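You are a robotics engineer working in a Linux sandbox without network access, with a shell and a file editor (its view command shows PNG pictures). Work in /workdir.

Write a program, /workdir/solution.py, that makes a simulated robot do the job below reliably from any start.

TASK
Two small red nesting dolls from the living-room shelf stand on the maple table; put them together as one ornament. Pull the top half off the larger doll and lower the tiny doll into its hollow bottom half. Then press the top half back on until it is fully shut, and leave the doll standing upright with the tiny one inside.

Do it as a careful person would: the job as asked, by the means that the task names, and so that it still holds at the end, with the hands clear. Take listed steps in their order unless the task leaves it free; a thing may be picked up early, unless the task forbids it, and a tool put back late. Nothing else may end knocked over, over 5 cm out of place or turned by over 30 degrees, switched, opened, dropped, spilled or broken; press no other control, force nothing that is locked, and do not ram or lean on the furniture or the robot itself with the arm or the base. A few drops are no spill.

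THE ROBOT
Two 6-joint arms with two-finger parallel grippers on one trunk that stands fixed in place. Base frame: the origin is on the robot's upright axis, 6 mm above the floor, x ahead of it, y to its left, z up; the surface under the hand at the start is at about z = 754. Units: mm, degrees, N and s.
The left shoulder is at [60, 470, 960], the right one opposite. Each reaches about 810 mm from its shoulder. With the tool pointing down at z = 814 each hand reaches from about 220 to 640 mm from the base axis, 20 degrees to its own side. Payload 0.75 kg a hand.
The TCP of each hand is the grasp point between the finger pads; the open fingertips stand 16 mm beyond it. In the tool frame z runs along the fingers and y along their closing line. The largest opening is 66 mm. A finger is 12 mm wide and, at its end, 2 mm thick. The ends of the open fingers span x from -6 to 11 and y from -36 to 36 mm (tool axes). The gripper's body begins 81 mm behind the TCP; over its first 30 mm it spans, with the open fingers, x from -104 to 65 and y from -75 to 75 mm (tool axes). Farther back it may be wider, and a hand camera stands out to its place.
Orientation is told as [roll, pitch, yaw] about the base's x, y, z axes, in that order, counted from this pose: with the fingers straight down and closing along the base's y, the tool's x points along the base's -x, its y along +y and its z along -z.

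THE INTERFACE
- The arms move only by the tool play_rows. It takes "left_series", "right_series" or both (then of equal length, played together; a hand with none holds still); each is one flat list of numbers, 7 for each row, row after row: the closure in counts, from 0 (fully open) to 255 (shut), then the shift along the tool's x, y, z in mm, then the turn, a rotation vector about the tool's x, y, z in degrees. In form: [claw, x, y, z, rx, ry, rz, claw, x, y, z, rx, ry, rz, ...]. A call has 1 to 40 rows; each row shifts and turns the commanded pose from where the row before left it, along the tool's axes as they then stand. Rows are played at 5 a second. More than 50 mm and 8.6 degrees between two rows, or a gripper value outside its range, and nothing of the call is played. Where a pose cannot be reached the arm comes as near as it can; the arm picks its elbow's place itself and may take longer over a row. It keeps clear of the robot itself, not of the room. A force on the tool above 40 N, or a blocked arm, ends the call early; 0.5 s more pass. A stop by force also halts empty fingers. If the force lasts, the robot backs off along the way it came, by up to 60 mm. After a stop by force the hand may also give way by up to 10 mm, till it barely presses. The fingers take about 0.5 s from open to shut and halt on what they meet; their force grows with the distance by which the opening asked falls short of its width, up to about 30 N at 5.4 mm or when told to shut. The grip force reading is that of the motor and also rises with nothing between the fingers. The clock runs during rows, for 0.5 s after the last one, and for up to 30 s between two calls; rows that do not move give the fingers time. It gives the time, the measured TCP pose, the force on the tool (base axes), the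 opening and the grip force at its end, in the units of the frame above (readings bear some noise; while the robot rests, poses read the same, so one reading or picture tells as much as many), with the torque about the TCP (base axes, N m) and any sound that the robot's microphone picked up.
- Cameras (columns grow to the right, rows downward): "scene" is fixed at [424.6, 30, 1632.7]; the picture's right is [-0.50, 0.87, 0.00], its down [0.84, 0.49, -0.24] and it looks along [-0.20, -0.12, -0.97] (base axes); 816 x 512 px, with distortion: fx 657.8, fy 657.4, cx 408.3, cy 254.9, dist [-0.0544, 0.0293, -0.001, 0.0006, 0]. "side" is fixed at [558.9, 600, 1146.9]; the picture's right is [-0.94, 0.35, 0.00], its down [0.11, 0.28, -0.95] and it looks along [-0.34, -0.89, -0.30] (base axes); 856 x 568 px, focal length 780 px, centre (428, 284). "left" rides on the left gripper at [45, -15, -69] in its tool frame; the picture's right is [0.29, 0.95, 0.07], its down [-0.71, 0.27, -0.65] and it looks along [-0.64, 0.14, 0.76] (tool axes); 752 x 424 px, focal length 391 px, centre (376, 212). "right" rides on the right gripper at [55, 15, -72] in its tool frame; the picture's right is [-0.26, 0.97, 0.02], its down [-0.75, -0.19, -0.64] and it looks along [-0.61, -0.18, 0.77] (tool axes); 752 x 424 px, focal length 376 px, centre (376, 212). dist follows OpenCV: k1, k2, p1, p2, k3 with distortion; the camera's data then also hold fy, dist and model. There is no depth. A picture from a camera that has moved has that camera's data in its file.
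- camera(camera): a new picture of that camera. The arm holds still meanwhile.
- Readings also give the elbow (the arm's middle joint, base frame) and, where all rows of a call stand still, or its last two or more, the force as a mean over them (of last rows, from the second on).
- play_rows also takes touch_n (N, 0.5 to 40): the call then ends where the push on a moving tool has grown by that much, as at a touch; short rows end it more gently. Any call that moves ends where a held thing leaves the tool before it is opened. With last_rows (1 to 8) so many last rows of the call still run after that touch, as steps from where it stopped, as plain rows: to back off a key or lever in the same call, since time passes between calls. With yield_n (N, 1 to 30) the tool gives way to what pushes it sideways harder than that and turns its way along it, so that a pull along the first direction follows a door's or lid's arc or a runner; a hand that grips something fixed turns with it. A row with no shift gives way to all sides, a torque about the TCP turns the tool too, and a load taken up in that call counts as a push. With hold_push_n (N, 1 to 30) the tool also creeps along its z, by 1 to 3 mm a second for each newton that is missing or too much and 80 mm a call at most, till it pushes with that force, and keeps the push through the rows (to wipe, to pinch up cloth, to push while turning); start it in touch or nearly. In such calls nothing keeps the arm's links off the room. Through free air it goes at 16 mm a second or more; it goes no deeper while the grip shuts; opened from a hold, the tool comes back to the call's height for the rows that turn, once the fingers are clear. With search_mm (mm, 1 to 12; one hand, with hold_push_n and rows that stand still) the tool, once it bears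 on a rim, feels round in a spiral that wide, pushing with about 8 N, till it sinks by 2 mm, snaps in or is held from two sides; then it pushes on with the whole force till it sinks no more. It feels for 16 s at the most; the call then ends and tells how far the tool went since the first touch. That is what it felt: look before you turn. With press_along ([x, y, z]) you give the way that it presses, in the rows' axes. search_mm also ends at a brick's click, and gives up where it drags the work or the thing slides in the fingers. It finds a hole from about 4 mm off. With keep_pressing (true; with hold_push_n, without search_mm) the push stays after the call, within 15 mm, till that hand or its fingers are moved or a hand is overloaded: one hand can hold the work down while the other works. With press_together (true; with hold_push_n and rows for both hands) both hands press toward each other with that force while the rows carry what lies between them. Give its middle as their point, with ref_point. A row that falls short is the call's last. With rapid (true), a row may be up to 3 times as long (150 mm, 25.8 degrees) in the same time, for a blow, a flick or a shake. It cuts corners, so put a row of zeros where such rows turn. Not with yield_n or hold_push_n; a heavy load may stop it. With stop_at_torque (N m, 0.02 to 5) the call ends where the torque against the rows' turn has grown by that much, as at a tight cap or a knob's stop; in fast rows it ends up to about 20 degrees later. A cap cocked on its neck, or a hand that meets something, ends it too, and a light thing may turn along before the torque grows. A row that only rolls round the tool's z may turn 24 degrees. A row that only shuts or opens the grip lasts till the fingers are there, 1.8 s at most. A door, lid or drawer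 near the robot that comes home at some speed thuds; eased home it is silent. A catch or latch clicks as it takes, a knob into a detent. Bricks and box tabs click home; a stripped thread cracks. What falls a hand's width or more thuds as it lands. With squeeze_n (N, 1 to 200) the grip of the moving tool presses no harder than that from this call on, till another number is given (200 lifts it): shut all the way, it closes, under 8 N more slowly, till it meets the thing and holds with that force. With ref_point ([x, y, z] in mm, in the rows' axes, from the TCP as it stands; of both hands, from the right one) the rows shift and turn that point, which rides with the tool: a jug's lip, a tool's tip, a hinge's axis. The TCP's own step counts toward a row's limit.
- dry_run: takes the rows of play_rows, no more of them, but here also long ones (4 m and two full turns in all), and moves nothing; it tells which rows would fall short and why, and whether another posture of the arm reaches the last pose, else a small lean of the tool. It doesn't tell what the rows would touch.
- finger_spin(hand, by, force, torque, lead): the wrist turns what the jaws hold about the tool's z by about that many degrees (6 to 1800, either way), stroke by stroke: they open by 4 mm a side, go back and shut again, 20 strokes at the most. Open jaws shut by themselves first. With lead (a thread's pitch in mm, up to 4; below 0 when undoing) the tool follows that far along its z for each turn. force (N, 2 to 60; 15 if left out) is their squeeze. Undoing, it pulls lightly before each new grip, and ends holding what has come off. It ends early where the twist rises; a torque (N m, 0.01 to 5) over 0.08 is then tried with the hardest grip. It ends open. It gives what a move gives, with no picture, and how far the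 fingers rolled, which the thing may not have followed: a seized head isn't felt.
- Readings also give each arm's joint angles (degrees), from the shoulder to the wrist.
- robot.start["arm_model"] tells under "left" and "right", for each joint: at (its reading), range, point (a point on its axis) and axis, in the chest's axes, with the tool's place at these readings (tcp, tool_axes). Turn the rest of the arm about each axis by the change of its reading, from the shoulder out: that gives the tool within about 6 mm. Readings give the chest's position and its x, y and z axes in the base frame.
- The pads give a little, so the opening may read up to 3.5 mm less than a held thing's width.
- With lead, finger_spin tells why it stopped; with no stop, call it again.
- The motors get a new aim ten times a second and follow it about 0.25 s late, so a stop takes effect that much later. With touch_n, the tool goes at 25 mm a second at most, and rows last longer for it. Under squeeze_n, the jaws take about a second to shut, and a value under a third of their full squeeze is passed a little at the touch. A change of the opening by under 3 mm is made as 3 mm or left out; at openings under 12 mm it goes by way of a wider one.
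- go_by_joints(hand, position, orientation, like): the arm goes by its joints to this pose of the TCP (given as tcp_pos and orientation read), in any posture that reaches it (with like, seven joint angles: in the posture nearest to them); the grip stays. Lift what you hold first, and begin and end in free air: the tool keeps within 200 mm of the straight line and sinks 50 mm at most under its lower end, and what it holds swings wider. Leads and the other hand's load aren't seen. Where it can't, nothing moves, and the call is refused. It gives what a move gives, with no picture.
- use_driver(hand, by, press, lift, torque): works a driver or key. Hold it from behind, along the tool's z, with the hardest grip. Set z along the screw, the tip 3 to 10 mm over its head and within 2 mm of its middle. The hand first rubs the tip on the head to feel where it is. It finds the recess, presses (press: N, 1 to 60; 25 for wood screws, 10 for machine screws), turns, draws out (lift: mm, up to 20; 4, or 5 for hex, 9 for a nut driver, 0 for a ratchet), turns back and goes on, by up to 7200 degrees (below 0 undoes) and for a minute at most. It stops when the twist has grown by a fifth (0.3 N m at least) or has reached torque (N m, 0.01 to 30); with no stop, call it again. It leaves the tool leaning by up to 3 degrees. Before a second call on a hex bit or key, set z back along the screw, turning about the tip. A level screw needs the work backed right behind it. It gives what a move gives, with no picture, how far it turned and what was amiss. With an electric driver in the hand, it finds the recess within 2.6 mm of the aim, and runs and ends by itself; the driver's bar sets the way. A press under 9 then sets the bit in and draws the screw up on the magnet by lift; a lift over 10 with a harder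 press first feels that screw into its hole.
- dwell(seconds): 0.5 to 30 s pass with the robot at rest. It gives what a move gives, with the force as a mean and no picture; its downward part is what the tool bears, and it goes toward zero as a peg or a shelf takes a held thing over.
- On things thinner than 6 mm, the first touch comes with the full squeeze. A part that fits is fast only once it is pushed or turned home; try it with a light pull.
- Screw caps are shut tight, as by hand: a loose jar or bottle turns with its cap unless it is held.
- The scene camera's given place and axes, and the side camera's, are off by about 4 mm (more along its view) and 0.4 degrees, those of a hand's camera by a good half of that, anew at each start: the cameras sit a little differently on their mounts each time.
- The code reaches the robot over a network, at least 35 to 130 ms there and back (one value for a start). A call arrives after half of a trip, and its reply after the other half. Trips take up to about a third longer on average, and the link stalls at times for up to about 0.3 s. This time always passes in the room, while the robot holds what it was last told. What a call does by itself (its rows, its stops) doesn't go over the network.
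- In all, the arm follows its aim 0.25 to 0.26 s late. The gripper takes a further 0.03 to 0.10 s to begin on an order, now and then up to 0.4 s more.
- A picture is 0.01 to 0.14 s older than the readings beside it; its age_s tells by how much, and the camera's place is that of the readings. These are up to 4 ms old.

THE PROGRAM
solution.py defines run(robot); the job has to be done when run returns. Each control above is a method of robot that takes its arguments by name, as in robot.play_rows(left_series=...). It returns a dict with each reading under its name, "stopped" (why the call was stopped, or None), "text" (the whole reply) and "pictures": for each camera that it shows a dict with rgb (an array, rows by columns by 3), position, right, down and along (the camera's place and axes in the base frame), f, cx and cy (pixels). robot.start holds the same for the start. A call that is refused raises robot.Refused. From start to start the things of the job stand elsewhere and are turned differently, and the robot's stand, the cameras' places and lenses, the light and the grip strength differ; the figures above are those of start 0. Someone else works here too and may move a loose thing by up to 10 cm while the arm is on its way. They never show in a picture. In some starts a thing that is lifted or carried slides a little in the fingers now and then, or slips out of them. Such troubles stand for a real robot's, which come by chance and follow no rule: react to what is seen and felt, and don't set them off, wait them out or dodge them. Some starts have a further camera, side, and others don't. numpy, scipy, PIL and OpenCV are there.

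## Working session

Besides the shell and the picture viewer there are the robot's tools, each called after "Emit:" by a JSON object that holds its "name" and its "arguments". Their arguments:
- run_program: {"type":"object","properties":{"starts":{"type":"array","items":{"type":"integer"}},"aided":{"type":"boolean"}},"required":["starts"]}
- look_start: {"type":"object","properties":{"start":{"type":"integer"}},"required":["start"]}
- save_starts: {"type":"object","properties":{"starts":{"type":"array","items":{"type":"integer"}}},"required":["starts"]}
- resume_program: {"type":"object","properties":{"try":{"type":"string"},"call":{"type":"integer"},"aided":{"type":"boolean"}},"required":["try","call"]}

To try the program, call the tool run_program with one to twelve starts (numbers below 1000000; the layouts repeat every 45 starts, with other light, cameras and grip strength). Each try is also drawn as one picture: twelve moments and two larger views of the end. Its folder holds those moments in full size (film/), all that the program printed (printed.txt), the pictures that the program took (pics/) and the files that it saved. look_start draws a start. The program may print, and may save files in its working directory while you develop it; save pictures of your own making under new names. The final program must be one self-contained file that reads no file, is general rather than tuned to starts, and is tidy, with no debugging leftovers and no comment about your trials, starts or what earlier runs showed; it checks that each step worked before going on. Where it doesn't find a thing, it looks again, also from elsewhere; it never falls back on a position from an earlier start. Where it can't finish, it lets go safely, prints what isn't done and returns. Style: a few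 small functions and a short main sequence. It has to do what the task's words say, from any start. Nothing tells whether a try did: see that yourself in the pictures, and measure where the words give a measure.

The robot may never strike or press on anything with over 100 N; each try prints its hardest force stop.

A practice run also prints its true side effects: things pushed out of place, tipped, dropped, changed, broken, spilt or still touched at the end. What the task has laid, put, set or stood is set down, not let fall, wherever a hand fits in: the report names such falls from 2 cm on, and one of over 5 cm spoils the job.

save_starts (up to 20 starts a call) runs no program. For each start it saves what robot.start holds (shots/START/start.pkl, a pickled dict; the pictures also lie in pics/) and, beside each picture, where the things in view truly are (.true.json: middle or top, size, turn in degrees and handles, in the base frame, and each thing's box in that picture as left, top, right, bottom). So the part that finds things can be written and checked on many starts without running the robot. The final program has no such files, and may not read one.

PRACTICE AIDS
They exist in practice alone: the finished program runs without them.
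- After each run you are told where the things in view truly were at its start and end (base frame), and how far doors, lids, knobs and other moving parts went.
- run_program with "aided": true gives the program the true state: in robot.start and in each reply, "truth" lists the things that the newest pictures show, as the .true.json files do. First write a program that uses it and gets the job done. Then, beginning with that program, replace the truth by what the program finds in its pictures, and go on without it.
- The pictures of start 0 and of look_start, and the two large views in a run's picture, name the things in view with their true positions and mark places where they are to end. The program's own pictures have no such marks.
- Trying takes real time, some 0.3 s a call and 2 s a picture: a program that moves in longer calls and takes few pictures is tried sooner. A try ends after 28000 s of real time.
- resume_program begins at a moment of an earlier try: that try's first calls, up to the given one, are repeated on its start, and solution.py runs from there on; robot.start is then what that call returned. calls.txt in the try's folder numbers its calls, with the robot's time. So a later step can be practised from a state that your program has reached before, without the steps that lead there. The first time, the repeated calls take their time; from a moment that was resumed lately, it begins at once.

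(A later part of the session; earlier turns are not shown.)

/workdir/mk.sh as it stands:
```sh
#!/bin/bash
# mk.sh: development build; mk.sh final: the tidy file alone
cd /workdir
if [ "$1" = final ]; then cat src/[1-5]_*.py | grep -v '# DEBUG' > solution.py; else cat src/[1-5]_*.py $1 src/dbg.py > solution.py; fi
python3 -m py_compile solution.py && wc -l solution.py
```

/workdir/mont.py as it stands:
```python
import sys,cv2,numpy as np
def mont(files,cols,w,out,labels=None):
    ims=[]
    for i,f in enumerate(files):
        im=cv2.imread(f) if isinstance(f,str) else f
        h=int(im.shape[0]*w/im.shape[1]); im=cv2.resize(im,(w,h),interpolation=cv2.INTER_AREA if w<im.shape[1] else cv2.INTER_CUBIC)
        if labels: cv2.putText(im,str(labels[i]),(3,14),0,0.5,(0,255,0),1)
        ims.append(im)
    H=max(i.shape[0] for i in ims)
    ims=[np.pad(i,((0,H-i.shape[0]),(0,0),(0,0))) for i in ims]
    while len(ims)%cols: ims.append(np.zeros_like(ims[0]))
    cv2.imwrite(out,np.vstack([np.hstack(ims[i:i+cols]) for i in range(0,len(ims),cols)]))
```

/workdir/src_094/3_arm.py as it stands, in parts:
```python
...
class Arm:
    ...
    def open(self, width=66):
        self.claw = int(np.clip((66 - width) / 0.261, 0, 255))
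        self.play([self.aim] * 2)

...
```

Emit:
{"name": "run_program", "arguments": {"starts": [226,223,296,334,231,232,233,234,235,236,237,238], "aided": true}}

```text
start 226: the program ran to its end; ended at 279 s after 221 calls; force stops 0; side effects: none; picture: runs/101_start226/film.png
truly, at the start (base frame, mm): second smallest nesting doll middle [508.0, -58.0, 773.0], turned 72.0 degrees; smallest nesting doll middle [468.0, -21.0, 777.0], turned -59.0 degrees; top of the second smallest nesting doll middle [508.0, -58.0, 798.0], turned 72.0 degrees
truly, at the end (base frame, mm): second smallest nesting doll middle [514.0, -59.0, 773.0], turned 79.0 degrees; smallest nesting doll middle [515.0, -61.0, 781.0], turned -42.0 degrees; top of the second smallest nesting doll middle [514.0, -59.0, 798.0], turned 71.0 degrees; poetry book middle [613.0, -391.0, 794.0], turned 46.0 degrees; travel book middle [613.0, -391.0, 773.0], turned 59.0 degrees
pop 46.0; Trouble: the fingers have gripped the seam; snap 58.6; pop 118.6; snap 247.8; Done: the doll stands shut, with the tiny one inside.

start 223: the program ran to its end; ended at 227 s after 188 calls; force stops 0; side effects: none; picture: runs/101_start223/film.png
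truly, at the start (base frame, mm): second smallest nesting doll middle [445.0, 18.0, 769.0], turned 88.0 degrees; smallest nesting doll middle [485.0, -66.0, 773.0], turned 37.0 degrees; top of the second smallest nesting doll middle [445.0, 18.0, 794.0], turned 88.0 degrees; tea timer middle [674.0, 206.0, 819.0], turned 39.0 degrees; tumbler middle [618.0, 355.0, 802.0], turned 99.0 degrees
truly, at the end (base frame, mm): second smallest nesting doll middle [446.0, 15.0, 769.0], turned 81.0 degrees; smallest nesting doll middle [447.0, 16.0, 777.0], turned 40.0 degrees; top of the second smallest nesting doll middle [446.0, 15.0, 794.0], turned 80.0 degrees; poetry book middle [628.0, -328.0, 789.0], turned 63.0 degrees; tumbler middle [618.0, 355.0, 802.0], turned 99.0 degrees; travel book middle [628.0, -328.0, 768.0], turned 76.0 degrees; tea timer middle [674.0, 206.0, 819.0], turned 39.0 degrees; mug middle [635.0, 455.0, 804.0], turned -161.0 degrees
pop 73.0; snap 196.3; Done: the doll stands shut, with the tiny one inside.

start 296: the program ran to its end; ended at 230 s after 188 calls; force stops 0; side effects: none; picture: runs/101_start296/film.png
truly, at the start (base frame, mm): second smallest nesting doll middle [441.0, 52.0, 781.0], turned 101.0 degrees; smallest nesting doll middle [361.0, -56.0, 785.0], turned 129.0 degrees; top of the second smallest nesting doll middle [441.0, 52.0, 805.0], turned 101.0 degrees; tumbler middle [582.0, 333.0, 814.0], turned 37.0 degrees; tea timer middle [681.0, 191.0, 830.0], turned 132.0 degrees; poetry book middle [671.0, -287.0, 801.0], turned 72.0 degrees; mug middle [580.0, 509.0, 815.0], turned 169.0 degrees; travel book middle [672.0, -287.0, 780.0], turned 85.0 degrees; teaspoon middle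 [700.0, 373.0, 775.0], turned 125.0 degrees
truly, at the end (base frame, mm): second smallest nesting doll middle [439.0, 49.0, 781.0], turned 107.0 degrees; smallest nesting doll middle [438.0, 49.0, 788.0], turned 128.0 degrees; top of the second smallest nesting doll middle [439.0, 49.0, 805.0], turned 108.0 degrees; tumbler middle [582.0, 333.0, 814.0], turned 37.0 degrees; mug middle [580.0, 509.0, 815.0], turned 169.0 degrees; poetry book middle [671.0, -287.0, 801.0], turned 72.0 degrees; tea timer middle [681.0, 191.0, 830.0], turned 132.0 degrees; travel book middle [672.0, -287.0, 780.0], turned 85.0 degrees
pop 72.2; snap 199.8; Done: the doll stands shut, with the tiny one inside.

start 334: the program ran to its end; ended at 382 s after 299 calls; force stops 0; side effects: none; picture: runs/101_start334/film.png
truly, at the start (base frame, mm): second smallest nesting doll middle [440.0, 101.0, 773.0], turned 69.0 degrees; smallest nesting doll middle [382.0, -66.0, 778.0], turned -86.0 degrees; top of the second smallest nesting doll middle [440.0, 101.0, 801.0], turned 69.0 degrees; poetry book middle [620.0, -250.0, 791.0], turned 68.0 degrees; travel book middle [620.0, -250.0, 770.0], turned 81.0 degrees; tea timer middle [640.0, 259.0, 821.0], turned 50.0 degrees
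truly, at the end (base frame, mm): second smallest nesting doll middle [437.0, 104.0, 773.0], turned 70.0 degrees; smallest nesting doll middle [435.0, 104.0, 782.0], turned -168.0 degrees; top of the second smallest nesting doll middle [437.0, 104.0, 801.0], turned 66.0 degrees; tumbler middle [567.0, 438.0, 804.0], turned 109.0 degrees; poetry book middle [620.0, -250.0, 791.0], turned 68.0 degrees; tea timer middle [640.0, 259.0, 821.0], turned 50.0 degrees; travel book middle [620.0, -250.0, 770.0], turned 81.0 degrees; napkin middle [588.0, -497.0, 760.0], its own corners [[694.0, -593.0, 759.0], [694.0, -587.0, 760.0], [687.0, -589.0, 761.0], [684.0, -592.0, 762.0]], 26% lying open; mug middle [592.0, 551.0, 806.0], turned 154.0 degrees
pop 68.4; Trouble: the right camera does not show the tiny doll where it should be; Trouble: the tiny doll had fallen over; snap 352.1; Done: the doll stands shut, with the tiny one inside.

start 231: the program ran to its end; ended at 244 s after 230 calls; force stops 0; side effects: none; picture: runs/101_start231/film.png
truly, at the start (base frame, mm): second smallest nesting doll middle [473.0, 72.0, 766.0], turned 84.0 degrees; smallest nesting doll middle [381.0, 7.0, 770.0], turned -143.0 degrees; top of the second smallest nesting doll middle [473.0, 72.0, 793.0], turned 84.0 degrees; tumbler middle [575.0, 430.0, 797.0], turned 47.0 degrees; poetry book middle [618.0, -256.0, 784.0], turned 119.0 degrees; travel book middle [618.0, -256.0, 763.0], turned 132.0 degrees; tea timer middle [732.0, 273.0, 814.0], turned 88.0 degrees
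truly, at the end (base frame, mm): second smallest nesting doll middle [472.0, 72.0, 766.0], turned 74.0 degrees; smallest nesting doll middle [472.0, 74.0, 774.0], turned -134.0 degrees; top of the second smallest nesting doll middle [472.0, 72.0, 793.0], turned 85.0 degrees; tumbler middle [575.0, 430.0, 797.0], turned 47.0 degrees; poetry book middle [618.0, -256.0, 784.0], turned 119.0 degrees; travel book middle [618.0, -256.0, 763.0], turned 132.0 degrees
pop 68.8; snap 215.4; Done: the doll stands shut, with the tiny one inside.

start 232: the program ran to its end; ended at 207 s after 178 calls; force stops 0; side effects: none; picture: runs/101_start232/film.png
truly, at the start (base frame, mm): second smallest nesting doll middle [501.0, 92.0, 777.0], turned 90.0 degrees; smallest nesting doll middle [436.0, 24.0, 781.0], turned 151.0 degrees; top of the second smallest nesting doll middle [501.0, 92.0, 802.0], turned 90.0 degrees; tumbler middle [695.0, 341.0, 810.0], turned 57.0 degrees; tea timer middle [733.0, 249.0, 827.0], turned 130.0 degrees; poetry book middle [642.0, -280.0, 797.0], turned 101.0 degrees; travel book middle [642.0, -280.0, 776.0], turned 114.0 degrees
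truly, at the end (base frame, mm): second smallest nesting doll middle [500.0, 89.0, 777.0], turned 100.0 degrees; smallest nesting doll middle [501.0, 89.0, 785.0], turned 143.0 degrees; top of the second smallest nesting doll middle [500.0, 89.0, 802.0], turned 101.0 degrees; poetry book middle [642.0, -280.0, 797.0], turned 101.0 degrees; travel book middle [642.0, -280.0, 776.0], turned 114.0 degrees
pop 73.3; snap 177.5; Done: the doll stands shut, with the tiny one inside.

start 233: the program ran to its end; ended at 227 s after 194 calls; force stops 0; side effects: none; picture: runs/101_start233/film.png
truly, at the start (base frame, mm): second smallest nesting doll middle [439.0, -27.0, 768.0], turned 79.0 degrees; smallest nesting doll middle [306.0, -121.0, 773.0], turned 137.0 degrees; top of the second smallest nesting doll middle [439.0, -27.0, 796.0], turned 79.0 degrees; poetry book middle [563.0, -354.0, 787.0], turned 102.0 degrees; travel book middle [563.0, -354.0, 766.0], turned 115.0 degrees
truly, at the end (base frame, mm): second smallest nesting doll middle [436.0, -27.0, 768.0], turned 77.0 degrees; smallest nesting doll middle [434.0, -27.0, 777.0], turned 138.0 degrees; poetry book middle [563.0, -354.0, 787.0], turned 102.0 degrees; top of the second smallest nesting doll middle [436.0, -27.0, 796.0], turned 76.0 degrees; travel book middle [563.0, -354.0, 766.0], turned 115.0 degrees; tumbler middle [633.0, 266.0, 800.0], turned 124.0 degrees; mug middle [605.0, 411.0, 801.0], turned 175.0 degrees; mug middle [574.0, 530.0, 801.0], turned 169.0 degrees
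pop 68.0; Trouble: the right camera does not show the tiny doll where it should be; snap 197.2; Done: the doll stands shut, with the tiny one inside.

start 234: the program ran to its end; ended at 231 s after 202 calls; force stops 0; side effects: none; picture: runs/101_start234/film.png
truly, at the start (base frame, mm): second smallest nesting doll middle [484.0, -27.0, 779.0], turned 75.0 degrees; smallest nesting doll middle [373.0, -219.0, 784.0], turned -160.0 degrees; top of the second smallest nesting doll middle [484.0, -27.0, 806.0], turned 75.0 degrees; poetry book middle [627.0, -392.0, 798.0], turned 104.0 degrees; travel book middle [628.0, -392.0, 777.0], turned 117.0 degrees
truly, at the end (base frame, mm): second smallest nesting doll middle [485.0, -27.0, 779.0], turned 77.0 degrees; smallest nesting doll middle [486.0, -28.0, 788.0], turned -160.0 degrees; top of the second smallest nesting doll middle [485.0, -27.0, 806.0], turned 75.0 degrees; poetry book middle [627.0, -392.0, 798.0], turned 104.0 degrees; travel book middle [628.0, -392.0, 777.0], turned 117.0 degrees
pop 61.2; snap 197.8; Done: the doll stands shut, with the tiny one inside.

start 235: the program ran to its end; ended at 208 s after 164 calls; force stops 0; side effects: none; picture: runs/101_start235/film.png
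truly, at the start (base frame, mm): second smallest nesting doll middle [417.0, 65.0, 765.0], turned 69.0 degrees; smallest nesting doll middle [364.0, -16.0, 769.0], turned -11.0 degrees; top of the second smallest nesting doll middle [417.0, 65.0, 791.0], turned 69.0 degrees; poetry book middle [576.0, -297.0, 784.0], turned 32.0 degrees; tumbler middle [613.0, 322.0, 797.0], turned 104.0 degrees; travel book middle [576.0, -297.0, 763.0], turned 45.0 degrees; tea timer middle [706.0, 260.0, 813.0], turned 33.0 degrees
truly, at the end (base frame, mm): second smallest nesting doll middle [421.0, 64.0, 765.0], turned 66.0 degrees; smallest nesting doll middle [421.0, 64.0, 773.0], turned -12.0 degrees; top of the second smallest nesting doll middle [421.0, 64.0, 791.0], turned 68.0 degrees; poetry book middle [576.0, -297.0, 784.0], turned 32.0 degrees; travel book middle [576.0, -297.0, 763.0], turned 45.0 degrees; tumbler middle [613.0, 322.0, 797.0], turned 104.0 degrees; napkin middle [558.0, -544.0, 753.0], its own corners [[660.0, -645.0, 751.0], [660.0, -638.0, 753.0], [652.0, -640.0, 754.0], [649.0, -643.0, 755.0]], 26% lying open; tea timer middle [706.0, 260.0, 813.0], turned 33.0 degrees
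pop 58.4; snap 171.9; Done: the doll stands shut, with the tiny one inside.

start 236: the program ran to its end; ended at 248 s after 213 calls; force stops 0; side effects: none; picture: runs/101_start236/film.png
truly, at the start (base frame, mm): second smallest nesting doll middle [469.0, 17.0, 780.0], turned 90.0 degrees; smallest nesting doll middle [609.0, -87.0, 784.0], turned -138.0 degrees; top of the second smallest nesting doll middle [469.0, 17.0, 807.0], turned 90.0 degrees; tumbler middle [566.0, 366.0, 812.0], turned 61.0 degrees; poetry book middle [614.0, -295.0, 799.0], turned 66.0 degrees; tea timer middle [676.0, 254.0, 828.0], turned 42.0 degrees; travel book middle [614.0, -295.0, 778.0], turned 79.0 degrees
truly, at the end (base frame, mm): second smallest nesting doll middle [469.0, 16.0, 780.0], turned 90.0 degrees; smallest nesting doll middle [468.0, 15.0, 788.0], turned -120.0 degrees; tumbler middle [566.0, 366.0, 812.0], turned 61.0 degrees; top of the second smallest nesting doll middle [469.0, 16.0, 807.0], turned 91.0 degrees; poetry book middle [614.0, -295.0, 799.0], turned 66.0 degrees; travel book middle [614.0, -295.0, 778.0], turned 79.0 degrees; tea timer middle [676.0, 254.0, 828.0], turned 42.0 degrees
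pop 61.9; Trouble: the right camera does not show the tiny doll where it should be; Done: the doll stands shut, with the tiny one inside.

start 237: the program ran to its end; ended at 220 s after 186 calls; force stops 0; side effects: none; picture: runs/101_start237/film.png
truly, at the start (base frame, mm): second smallest nesting doll middle [489.0, 116.0, 773.0], turned 109.0 degrees; smallest nesting doll middle [394.0, 46.0, 777.0], turned 174.0 degrees; top of the second smallest nesting doll middle [489.0, 116.0, 800.0], turned 109.0 degrees
truly, at the end (base frame, mm): second smallest nesting doll middle [489.0, 116.0, 773.0], turned 112.0 degrees; smallest nesting doll middle [490.0, 118.0, 781.0], turned -158.0 degrees; top of the second smallest nesting doll middle [489.0, 116.0, 800.0], turned 108.0 degrees; tumbler middle [614.0, 457.0, 804.0], turned 101.0 degrees; tea timer middle [677.0, 296.0, 821.0], turned 142.0 degrees; poetry book middle [681.0, -175.0, 791.0], turned 127.0 degrees
pop 64.6; snap 189.8; Done: the doll stands shut, with the tiny one inside.

start 238: the program ran to its end; ended at 214 s after 182 calls; force stops 0; side effects: none; picture: runs/101_start238/film.png
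truly, at the start (base frame, mm): second smallest nesting doll middle [444.0, 98.0, 782.0], turned 77.0 degrees; smallest nesting doll middle [539.0, 112.0, 786.0], turned 110.0 degrees; top of the second smallest nesting doll middle [444.0, 98.0, 809.0], turned 77.0 degrees; tumbler middle [541.0, 404.0, 813.0], turned 102.0 degrees; poetry book middle [583.0, -210.0, 800.0], turned 117.0 degrees; travel book middle [583.0, -210.0, 779.0], turned 130.0 degrees
truly, at the end (base frame, mm): second smallest nesting doll middle [443.0, 98.0, 782.0], turned 80.0 degrees; smallest nesting doll middle [441.0, 98.0, 790.0], turned 110.0 degrees; top of the second smallest nesting doll middle [443.0, 98.0, 809.0], turned 78.0 degrees; tumbler middle [541.0, 404.0, 813.0], turned 102.0 degrees; poetry book middle [583.0, -210.0, 800.0], turned 117.0 degrees; travel book middle [583.0, -210.0, 779.0], turned 130.0 degrees
pop 74.8; snap 182.8; Done: the doll stands shut, with the tiny one inside.
```

```bash
cd /workdir && for s in 226 223 296 334 231 232 233 234 235 236 237 238; do echo -n "$s:"; ./L 101.$s | grep -E 'caliper' | awk '{printf " %s",$5}'; echo -n " | "; done; echo; ./L 101.334 'take right tiny' 26 | cut -c1-135 | sed 's/ top\[.*//'
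```

```text
226: 47.9 51.9 | 223: 47.4 52.1 | 296: 47.6 51.9 | 334: 59.9 59.6 | 231: 56.8 57.1 | 232: 48.4 52.3 | 233: 58.4 58.4 | 234: 57.7 57.7 | 235: 55.4 | 236: 56.6 57.1 | 237: 56.8 56.8 | 238: 58.0 57.1 | 
 > take right tiny doll [379.2 -64.1 760.0] 75
 . r 87.3 [479.2 -16.3 857.9] w 66.0 F [11 11 -8]
 . r 90.3 [360.1 -140.3 866.7] w 66.0 F [12 9 -6]
 . pic 23 sec[438,103,775]/2 sma[382,-66,778]/0
 . fit tiny doll 0.72 [385.5 -67.1 757.8] moved [5.7 -0.2 -5.1] tilt [1.8 3.9] H 59.6
 . fit tiny doll 0.34 [387.9 -53.1 776.3] moved [38.4 13.9 1.6] tilt [5.8 103.7] H 59.6
 . fit tiny doll 0.47 [393.0 -48.0 761.8] moved [39.5 34.4 -12.9] tilt [-42.5 95.6] H 59.6
 . fit tiny doll 0.58 [378.0 -82.5 778.4] moved [13.3 11.2 3.8] tilt [-45.3 90.5] H 59.6
 . fit tiny doll 0.40 [396.3 -55.5 762.0] moved [16.3 42.4 -12.7] tilt [-54.9 85.4] H 59.6
 . fit tiny doll 0.41 [392.9 -80.7 759.4] moved [-2.5 13.1 -15.3] tilt [-87.4 60.7] H 59.6
 . fit tiny doll 0.31 [412.8 -41.0 760.1] moved [6.0 41.5 -14.5] tilt [-116.6 26.2] H 59.6
 . fit tiny doll 0.31 [404.2 -50.6 771.0] moved [-6.7 16.6 -3.6] tilt [-126.3 5.3] H 59.6
 . fit tiny doll 0.32 [394.2 -60.2 783.4] moved [-12.7 -8.5 8.8] tilt [114.2 37.3] H 59.6
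 . fit tiny doll 0.49 [395.5 -53.7 776.3] moved [-0.2 -13.3 1.7] tilt [97.9 59.8] H 59.6
 . fit tiny doll 0.42 [386.9 -62.3 779.7] moved [6.5 -26.1 5.1] tilt [83.6 72.8] H 59.6
 . fit tiny doll 0.22 [368.4 -35.5 763.5] moved [3.4 4.8 -11.1] tilt [48.6 94.0] H 59.6
 . fit tiny doll 0.27 [373.4 -82.5 778.5] moved [19.7 -30.9 3.8] tilt [19.2 102.4] H 59.6
 . r 95.2 [360.2 -140.8 866.4] w 40.0 F [10 8 -6]
 . r 97.6 [379.0 -102.2 825.3] w 40.0 F [-10 -9 6]
 . pic 24 sec[438,104,775]/2 sma[357,21,768]/100
 . fit tiny doll 0.10 [404.4 -38.9 759.6] moved [18.9 28.2 1.8] tilt [1.9 4.1] H 59.6
 . fit tiny doll 0.66 [441.1 -50.6 773.8] moved [55.6 16.5 16.0] tilt [1.0 2.2] H 59.6
Trouble: the right camera does not show the tiny doll where it should be
 > recover
 . pic 25 sec[438,104,775]/2 sma[357,21,768]/100
 . r 99.5 [379.6 -102.3 824.8] w 54.1 F [-10 -8 5]
```

```bash
cd /workdir && ./mk.sh final && cp -r src src_102 && md5sum solution.py && awk 'length>110' solution.py; grep -n -i -E 'debug|truth|open\(.*["'"'"']|pickle|start [0-9]|trial|print' solution.py; python3 -m pyflakes solution.py 2>&1 | head; grep -n 'heads\|\.spots\|HEAD' solution.py
```

```text
1428 solution.py
13b36f562da9f775900b8484f7a2350c  solution.py
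572:def footprint(place, heading, shape):
610:            + crowding(footprint(place, heading, HAND_AT_TABLE), arm.obstacles))
616:                + crowding(footprint(place, heading, HAND_AT_TABLE), things)
617:                + crowding(footprint(place, heading, WHOLE_HAND), other_hand)
627:        cost += crowding(footprint(place, heading, HAND_AT_SEAM), things)
632:            cost += crowding(footprint(place, facing, WHOLE_HAND), things)
638:    return NOTHING if plan.alone else footprint(plan.place, plan.holder_heading, WHOLE_HAND)
1019:        ways = [footprint(plan.place, plan.heading, HAND_AT_SEAM)]
1022:            ways += [footprint(self.places[other], heading, HAND_AT_TABLE), disc(self.places[other], 30)]
1419:            print("Done: the doll stands shut, with the tiny one inside.")
1422:            print(f"Trouble: {trouble}")
1427:    print("Not done:", "the tiny doll is not inside the larger one." if not job.nested else
python3.13: No module named pyflakes
558:HEADINGS = range(-120, 121, 5)
619:               for heading in HEADINGS)
625:    for heading in HEADINGS:
630:        if facing in HEADINGS:
679:HEAD = 30  # about how high a part's red spot is above the table
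729:        place = spot.place - HEAD * UP
743:        spots = [spot for spot in view.spots(USUAL_TABLE + HEAD)
749:        found = {part: spots[k].place - HEAD * UP for part, k in matches if k < len(spots)}
```

Emit:
{"name": "run_program", "arguments": {"starts": [337,338,339,340,341,342,343,344,345,346,347,348]}}

```text
start 337: the program ran to its end; ended at 237 s after 205 calls; force stops 0; side effects: none; picture: runs/102_start337/film.png
truly, at the start (base frame, mm): second smallest nesting doll middle [420.0, 55.0, 771.0], turned 73.0 degrees; smallest nesting doll middle [322.0, 37.0, 775.0], turned -53.0 degrees; top of the second smallest nesting doll middle [420.0, 55.0, 796.0], turned 73.0 degrees; tumbler middle [516.0, 340.0, 804.0], turned 88.0 degrees; tea timer middle [604.0, 262.0, 821.0], turned 136.0 degrees; teaspoon middle [641.0, 370.0, 765.0], turned 103.0 degrees; poetry book middle [577.0, -204.0, 791.0], turned 39.0 degrees; travel book middle [577.0, -204.0, 770.0], turned 52.0 degrees
truly, at the end (base frame, mm): second smallest nesting doll middle [423.0, 47.0, 771.0], turned 79.0 degrees; smallest nesting doll middle [424.0, 47.0, 779.0], turned -19.0 degrees; tumbler middle [516.0, 340.0, 804.0], turned 88.0 degrees; top of the second smallest nesting doll middle [423.0, 47.0, 796.0], turned 82.0 degrees; poetry book middle [577.0, -204.0, 791.0], turned 39.0 degrees; tea timer middle [604.0, 262.0, 821.0], turned 136.0 degrees; travel book middle [577.0, -204.0, 770.0], turned 52.0 degrees
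Done: the doll stands shut, with the tiny one inside.

start 338: the program ran to its end; ended at 276 s after 213 calls; force stops 0; side effects: none; picture: runs/102_start338/film.png
truly, at the start (base frame, mm): second smallest nesting doll middle [423.0, 10.0, 776.0], turned 77.0 degrees; smallest nesting doll middle [548.0, -17.0, 780.0], turned 48.0 degrees; top of the second smallest nesting doll middle [423.0, 10.0, 801.0], turned 77.0 degrees; poetry book middle [546.0, -313.0, 796.0], turned 85.0 degrees; travel book middle [546.0, -313.0, 775.0], turned 98.0 degrees; tumbler middle [562.0, 296.0, 809.0], turned 134.0 degrees
truly, at the end (base frame, mm): second smallest nesting doll middle [424.0, 9.0, 776.0], turned 86.0 degrees; smallest nesting doll middle [423.0, 8.0, 784.0], turned -15.0 degrees; poetry book middle [546.0, -313.0, 796.0], turned 85.0 degrees; travel book middle [546.0, -313.0, 775.0], turned 98.0 degrees; tumbler middle [562.0, 296.0, 809.0], turned 134.0 degrees; top of the second smallest nesting doll middle [424.0, 9.0, 801.0], turned 74.0 degrees; mug middle [630.0, 402.0, 810.0], turned -102.0 degrees; tea timer middle [655.0, 159.0, 825.0], turned 84.0 degrees; mug middle [578.0, 576.0, 810.0], turned 137.0 degrees
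Trouble: the right camera does not show the tiny doll where it should be
Done: the doll stands shut, with the tiny one inside.

start 339: the program ran to its end; ended at 243 s after 192 calls; force stops 0; side effects: none; picture: runs/102_start339/film.png
truly, at the start (base frame, mm): second smallest nesting doll middle [429.0, 97.0, 779.0], turned 108.0 degrees; smallest nesting doll middle [506.0, 25.0, 784.0], turned 137.0 degrees; top of the second smallest nesting doll middle [429.0, 97.0, 807.0], turned 108.0 degrees; tea timer middle [651.0, 234.0, 827.0], turned 145.0 degrees; poetry book middle [606.0, -179.0, 798.0], turned 71.0 degrees; travel book middle [606.0, -179.0, 777.0], turned 84.0 degrees
truly, at the end (base frame, mm): second smallest nesting doll middle [427.0, 97.0, 779.0], turned 105.0 degrees; smallest nesting doll middle [427.0, 97.0, 788.0], turned 135.0 degrees; top of the second smallest nesting doll middle [427.0, 97.0, 807.0], turned 109.0 degrees; poetry book middle [606.0, -179.0, 798.0], turned 71.0 degrees; travel book middle [606.0, -179.0, 777.0], turned 84.0 degrees; tea timer middle [651.0, 234.0, 827.0], turned 145.0 degrees
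Done: the doll stands shut, with the tiny one inside.

start 340: the program ran to its end; ended at 232 s after 188 calls; force stops 0; side effects: none; picture: runs/102_start340/film.png
truly, at the start (base frame, mm): second smallest nesting doll middle [488.0, -46.0, 783.0], turned 75.0 degrees; smallest nesting doll middle [462.0, -229.0, 787.0], turned -37.0 degrees; top of the second smallest nesting doll middle [488.0, -46.0, 808.0], turned 75.0 degrees; poetry book middle [659.0, -404.0, 802.0], turned 59.0 degrees; travel book middle [659.0, -404.0, 781.0], turned 72.0 degrees
truly, at the end (base frame, mm): second smallest nesting doll middle [490.0, -47.0, 783.0], turned 73.0 degrees; smallest nesting doll middle [492.0, -46.0, 790.0], turned -37.0 degrees; top of the second smallest nesting doll middle [490.0, -47.0, 808.0], turned 74.0 degrees; poetry book middle [659.0, -404.0, 802.0], turned 59.0 degrees; tumbler middle [678.0, 250.0, 815.0], turned 37.0 degrees; travel book middle [659.0, -404.0, 781.0], turned 72.0 degrees
Done: the doll stands shut, with the tiny one inside.

start 341: the program ran to its end; ended at 229 s after 191 calls; force stops 0; side effects: none; picture: runs/102_start341/film.png
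truly, at the start (base frame, mm): second smallest nesting doll middle [441.0, 51.0, 781.0], turned 101.0 degrees; smallest nesting doll middle [361.0, -56.0, 785.0], turned 129.0 degrees; top of the second smallest nesting doll middle [441.0, 51.0, 805.0], turned 101.0 degrees; tumbler middle [582.0, 333.0, 814.0], turned 37.0 degrees; poetry book middle [671.0, -287.0, 801.0], turned 72.0 degrees
truly, at the end (base frame, mm): second smallest nesting doll middle [445.0, 52.0, 781.0], turned 100.0 degrees; smallest nesting doll middle [444.0, 54.0, 788.0], turned 127.0 degrees; top of the second smallest nesting doll middle [445.0, 52.0, 805.0], turned 99.0 degrees; tumbler middle [582.0, 333.0, 814.0], turned 37.0 degrees; mug middle [580.0, 509.0, 815.0], turned 169.0 degrees; poetry book middle [671.0, -287.0, 801.0], turned 72.0 degrees; travel book middle [672.0, -287.0, 780.0], turned 85.0 degrees; tea timer middle [681.0, 191.0, 830.0], turned 132.0 degrees
Done: the doll stands shut, with the tiny one inside.

start 342: the program ran to its end; ended at 341 s after 283 calls; force stops 0; side effects: none; picture: runs/102_start342/film.png
truly, at the start (base frame, mm): second smallest nesting doll middle [511.0, 57.0, 782.0], turned 76.0 degrees; smallest nesting doll middle [501.0, -23.0, 786.0], turned 82.0 degrees; top of the second smallest nesting doll middle [511.0, 57.0, 808.0], turned 76.0 degrees; poetry book middle [656.0, -286.0, 802.0], turned 44.0 degrees; travel book middle [657.0, -286.0, 781.0], turned 57.0 degrees
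truly, at the end (base frame, mm): second smallest nesting doll middle [509.0, 55.0, 782.0], turned 78.0 degrees; smallest nesting doll middle [509.0, 54.0, 791.0], turned 78.0 degrees; top of the second smallest nesting doll middle [509.0, 55.0, 808.0], turned 68.0 degrees; tumbler middle [610.0, 395.0, 815.0], turned 61.0 degrees; poetry book middle [656.0, -286.0, 802.0], turned 44.0 degrees; travel book middle [657.0, -286.0, 781.0], turned 57.0 degrees; tea timer middle [716.0, 226.0, 832.0], turned 94.0 degrees
Trouble: stopped in row 5 (right hand): the held thing left the tool; the commanded pose is now the measured one
Done: the doll stands shut, with the tiny one inside.

start 343: the program ran to its end; ended at 261 s after 239 calls; force stops 0; side effects: none; picture: runs/102_start343/film.png
truly, at the start (base frame, mm): second smallest nesting doll middle [411.0, 109.0, 780.0], turned 86.0 degrees; smallest nesting doll middle [307.0, 21.0, 784.0], turned -24.0 degrees; top of the second smallest nesting doll middle [411.0, 109.0, 807.0], turned 86.0 degrees; poetry book middle [567.0, -213.0, 799.0], turned 90.0 degrees; travel book middle [567.0, -213.0, 778.0], turned 103.0 degrees; tumbler middle [550.0, 469.0, 812.0], turned 43.0 degrees; tea timer middle [658.0, 298.0, 828.0], turned 83.0 degrees
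truly, at the end (base frame, mm): second smallest nesting doll middle [412.0, 108.0, 780.0], turned 98.0 degrees; smallest nesting doll middle [412.0, 107.0, 788.0], turned -78.0 degrees; top of the second smallest nesting doll middle [412.0, 108.0, 807.0], turned 91.0 degrees; poetry book middle [567.0, -213.0, 799.0], turned 90.0 degrees; travel book middle [567.0, -213.0, 778.0], turned 103.0 degrees; tumbler middle [550.0, 469.0, 812.0], turned 43.0 degrees; tea timer middle [658.0, 298.0, 828.0], turned 83.0 degrees; napkin middle [606.0, -472.0, 768.0], its own corners [[717.0, -563.0, 766.0], [716.0, -557.0, 768.0], [709.0, -560.0, 769.0], [706.0, -563.0, 770.0]], 26% lying open; mug middle [564.0, 571.0, 813.0], turned -174.0 degrees
Done: the doll stands shut, with the tiny one inside.

start 344: the program ran to its end; ended at 254 s after 214 calls; force stops 0; side effects: none; picture: runs/102_start344/film.png
truly, at the start (base frame, mm): second smallest nesting doll middle [446.0, -14.0, 769.0], turned 68.0 degrees; smallest nesting doll middle [372.0, -61.0, 773.0], turned 170.0 degrees; top of the second smallest nesting doll middle [446.0, -14.0, 795.0], turned 68.0 degrees; poetry book middle [586.0, -360.0, 789.0], turned 90.0 degrees
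truly, at the end (base frame, mm): second smallest nesting doll middle [447.0, -15.0, 769.0], turned 65.0 degrees; smallest nesting doll middle [448.0, -16.0, 777.0], turned 171.0 degrees; poetry book middle [586.0, -360.0, 789.0], turned 90.0 degrees; top of the second smallest nesting doll middle [447.0, -15.0, 795.0], turned 64.0 degrees; travel book middle [586.0, -360.0, 768.0], turned 102.0 degrees; tumbler middle [648.0, 311.0, 802.0], turned 114.0 degrees
Done: the doll stands shut, with the tiny one inside.

start 345: the program ran to its end; ended at 241 s after 189 calls; force stops 0; side effects: none; picture: runs/102_start345/film.png
truly, at the start (base frame, mm): second smallest nesting doll middle [431.0, 115.0, 783.0], turned 94.0 degrees; smallest nesting doll middle [520.0, -22.0, 788.0], turned 131.0 degrees; top of the second smallest nesting doll middle [431.0, 115.0, 811.0], turned 94.0 degrees; tea timer middle [639.0, 293.0, 831.0], turned 89.0 degrees; tumbler middle [538.0, 508.0, 815.0], turned 124.0 degrees; poetry book middle [591.0, -218.0, 802.0], turned 99.0 degrees
truly, at the end (base frame, mm): second smallest nesting doll middle [430.0, 114.0, 783.0], turned 93.0 degrees; smallest nesting doll middle [431.0, 113.0, 792.0], turned 133.0 degrees; top of the second smallest nesting doll middle [430.0, 114.0, 811.0], turned 94.0 degrees; poetry book middle [591.0, -218.0, 802.0], turned 99.0 degrees; travel book middle [591.0, -218.0, 781.0], turned 112.0 degrees; tea timer middle [639.0, 293.0, 831.0], turned 89.0 degrees; tumbler middle [538.0, 508.0, 815.0], turned 124.0 degrees
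Done: the doll stands shut, with the tiny one inside.

start 346: the program ran to its end; ended at 226 s after 192 calls; force stops 0; side effects: none; picture: runs/102_start346/film.png
truly, at the start (base frame, mm): second smallest nesting doll middle [468.0, 148.0, 771.0], turned 110.0 degrees; smallest nesting doll middle [591.0, 130.0, 775.0], turned 160.0 degrees; top of the second smallest nesting doll middle [468.0, 148.0, 798.0], turned 110.0 degrees; poetry book middle [651.0, -149.0, 789.0], turned 49.0 degrees; tea timer middle [670.0, 321.0, 819.0], turned 52.0 degrees; travel book middle [651.0, -149.0, 768.0], turned 62.0 degrees; tumbler middle [588.0, 499.0, 802.0], turned 75.0 degrees
truly, at the end (base frame, mm): second smallest nesting doll middle [466.0, 150.0, 771.0], turned 111.0 degrees; smallest nesting doll middle [466.0, 150.0, 779.0], turned 149.0 degrees; top of the second smallest nesting doll middle [466.0, 150.0, 798.0], turned 110.0 degrees; tea timer middle [670.0, 321.0, 819.0], turned 52.0 degrees; tumbler middle [588.0, 499.0, 802.0], turned 75.0 degrees; poetry book middle [651.0, -149.0, 789.0], turned 49.0 degrees; travel book middle [651.0, -149.0, 768.0], turned 62.0 degrees
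Done: the doll stands shut, with the tiny one inside.

start 347: the program ran to its end; ended at 872 s after 601 calls; force stops 0; side effects: none; picture: runs/102_start347/film.png
truly, at the start (base frame, mm): second smallest nesting doll middle [420.0, -3.0, 770.0], turned 90.0 degrees; smallest nesting doll middle [369.0, -112.0, 774.0], turned 141.0 degrees; top of the second smallest nesting doll middle [420.0, -3.0, 794.0], turned 90.0 degrees; tumbler middle [548.0, 288.0, 803.0], turned 38.0 degrees; tea timer middle [650.0, 196.0, 820.0], turned 126.0 degrees; poetry book middle [653.0, -300.0, 790.0], turned 38.0 degrees; travel book middle [653.0, -300.0, 769.0], turned 51.0 degrees
truly, at the end (base frame, mm): second smallest nesting doll middle [425.0, -7.0, 770.0], turned 90.0 degrees; smallest nesting doll middle [425.0, -6.0, 778.0], turned -77.0 degrees; tumbler middle [548.0, 288.0, 803.0], turned 38.0 degrees; top of the second smallest nesting doll middle [425.0, -7.0, 794.0], turned 80.0 degrees; tea timer middle [650.0, 196.0, 820.0], turned 126.0 degrees; poetry book middle [653.0, -300.0, 790.0], turned 38.0 degrees; travel book middle [653.0, -300.0, 769.0], turned 51.0 degrees
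Trouble: the right camera does not show the tiny doll where it should be
Trouble: the left hand cannot get to [282. -84. 774.]
Trouble: the right hand cannot get to [288. -65. 771.]
Trouble: the left hand cannot get to [282. -84. 774.]
Trouble: the right hand cannot get to [288. -65. 771.]
Trouble: the tiny doll had fallen over
Trouble: the tiny doll had fallen over
Done: the doll stands shut, with the tiny one inside.

start 348: the program ran to its end; ended at 284 s after 212 calls; force stops 0; side effects: none; picture: runs/102_start348/film.png
truly, at the start (base frame, mm): second smallest nesting doll middle [573.0, -672.0, 778.0], turned 48.0 degrees; smallest nesting doll middle [570.0, -616.0, 782.0], turned 149.0 degrees
truly, at the end (base frame, mm): second smallest nesting doll middle [572.0, -672.0, 778.0], turned 46.0 degrees; smallest nesting doll middle [573.0, -673.0, 787.0], turned -151.0 degrees
Done: the doll stands shut, with the tiny one inside.
```

```bash
cd /workdir && python3 - <<'E'
import glob,cv2,json,numpy as np
from mont import mont
exec(''.join(l for f in sorted(glob.glob('src/[12]_*.py')) for l in open(f) if '# DEBUG' not in l))
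ims=[];L=[]
for s in 348,347:
    F=[f for f in sorted(glob.glob('runs/102_start%d/pics/*.png'%s)) if ('right' in f or 'left' in f) and '000_' not in f]
    for f in (F[0],F[-2],F[-1]):
        ims.append(cv2.imread(f)[::-1,::-1][60:,200:-180].copy()); L.append('%d %s'%(s,f.split('/')[-1]))
mont(ims,3,480,'pics/m.png',L)
E
```

```text
(no output)
```

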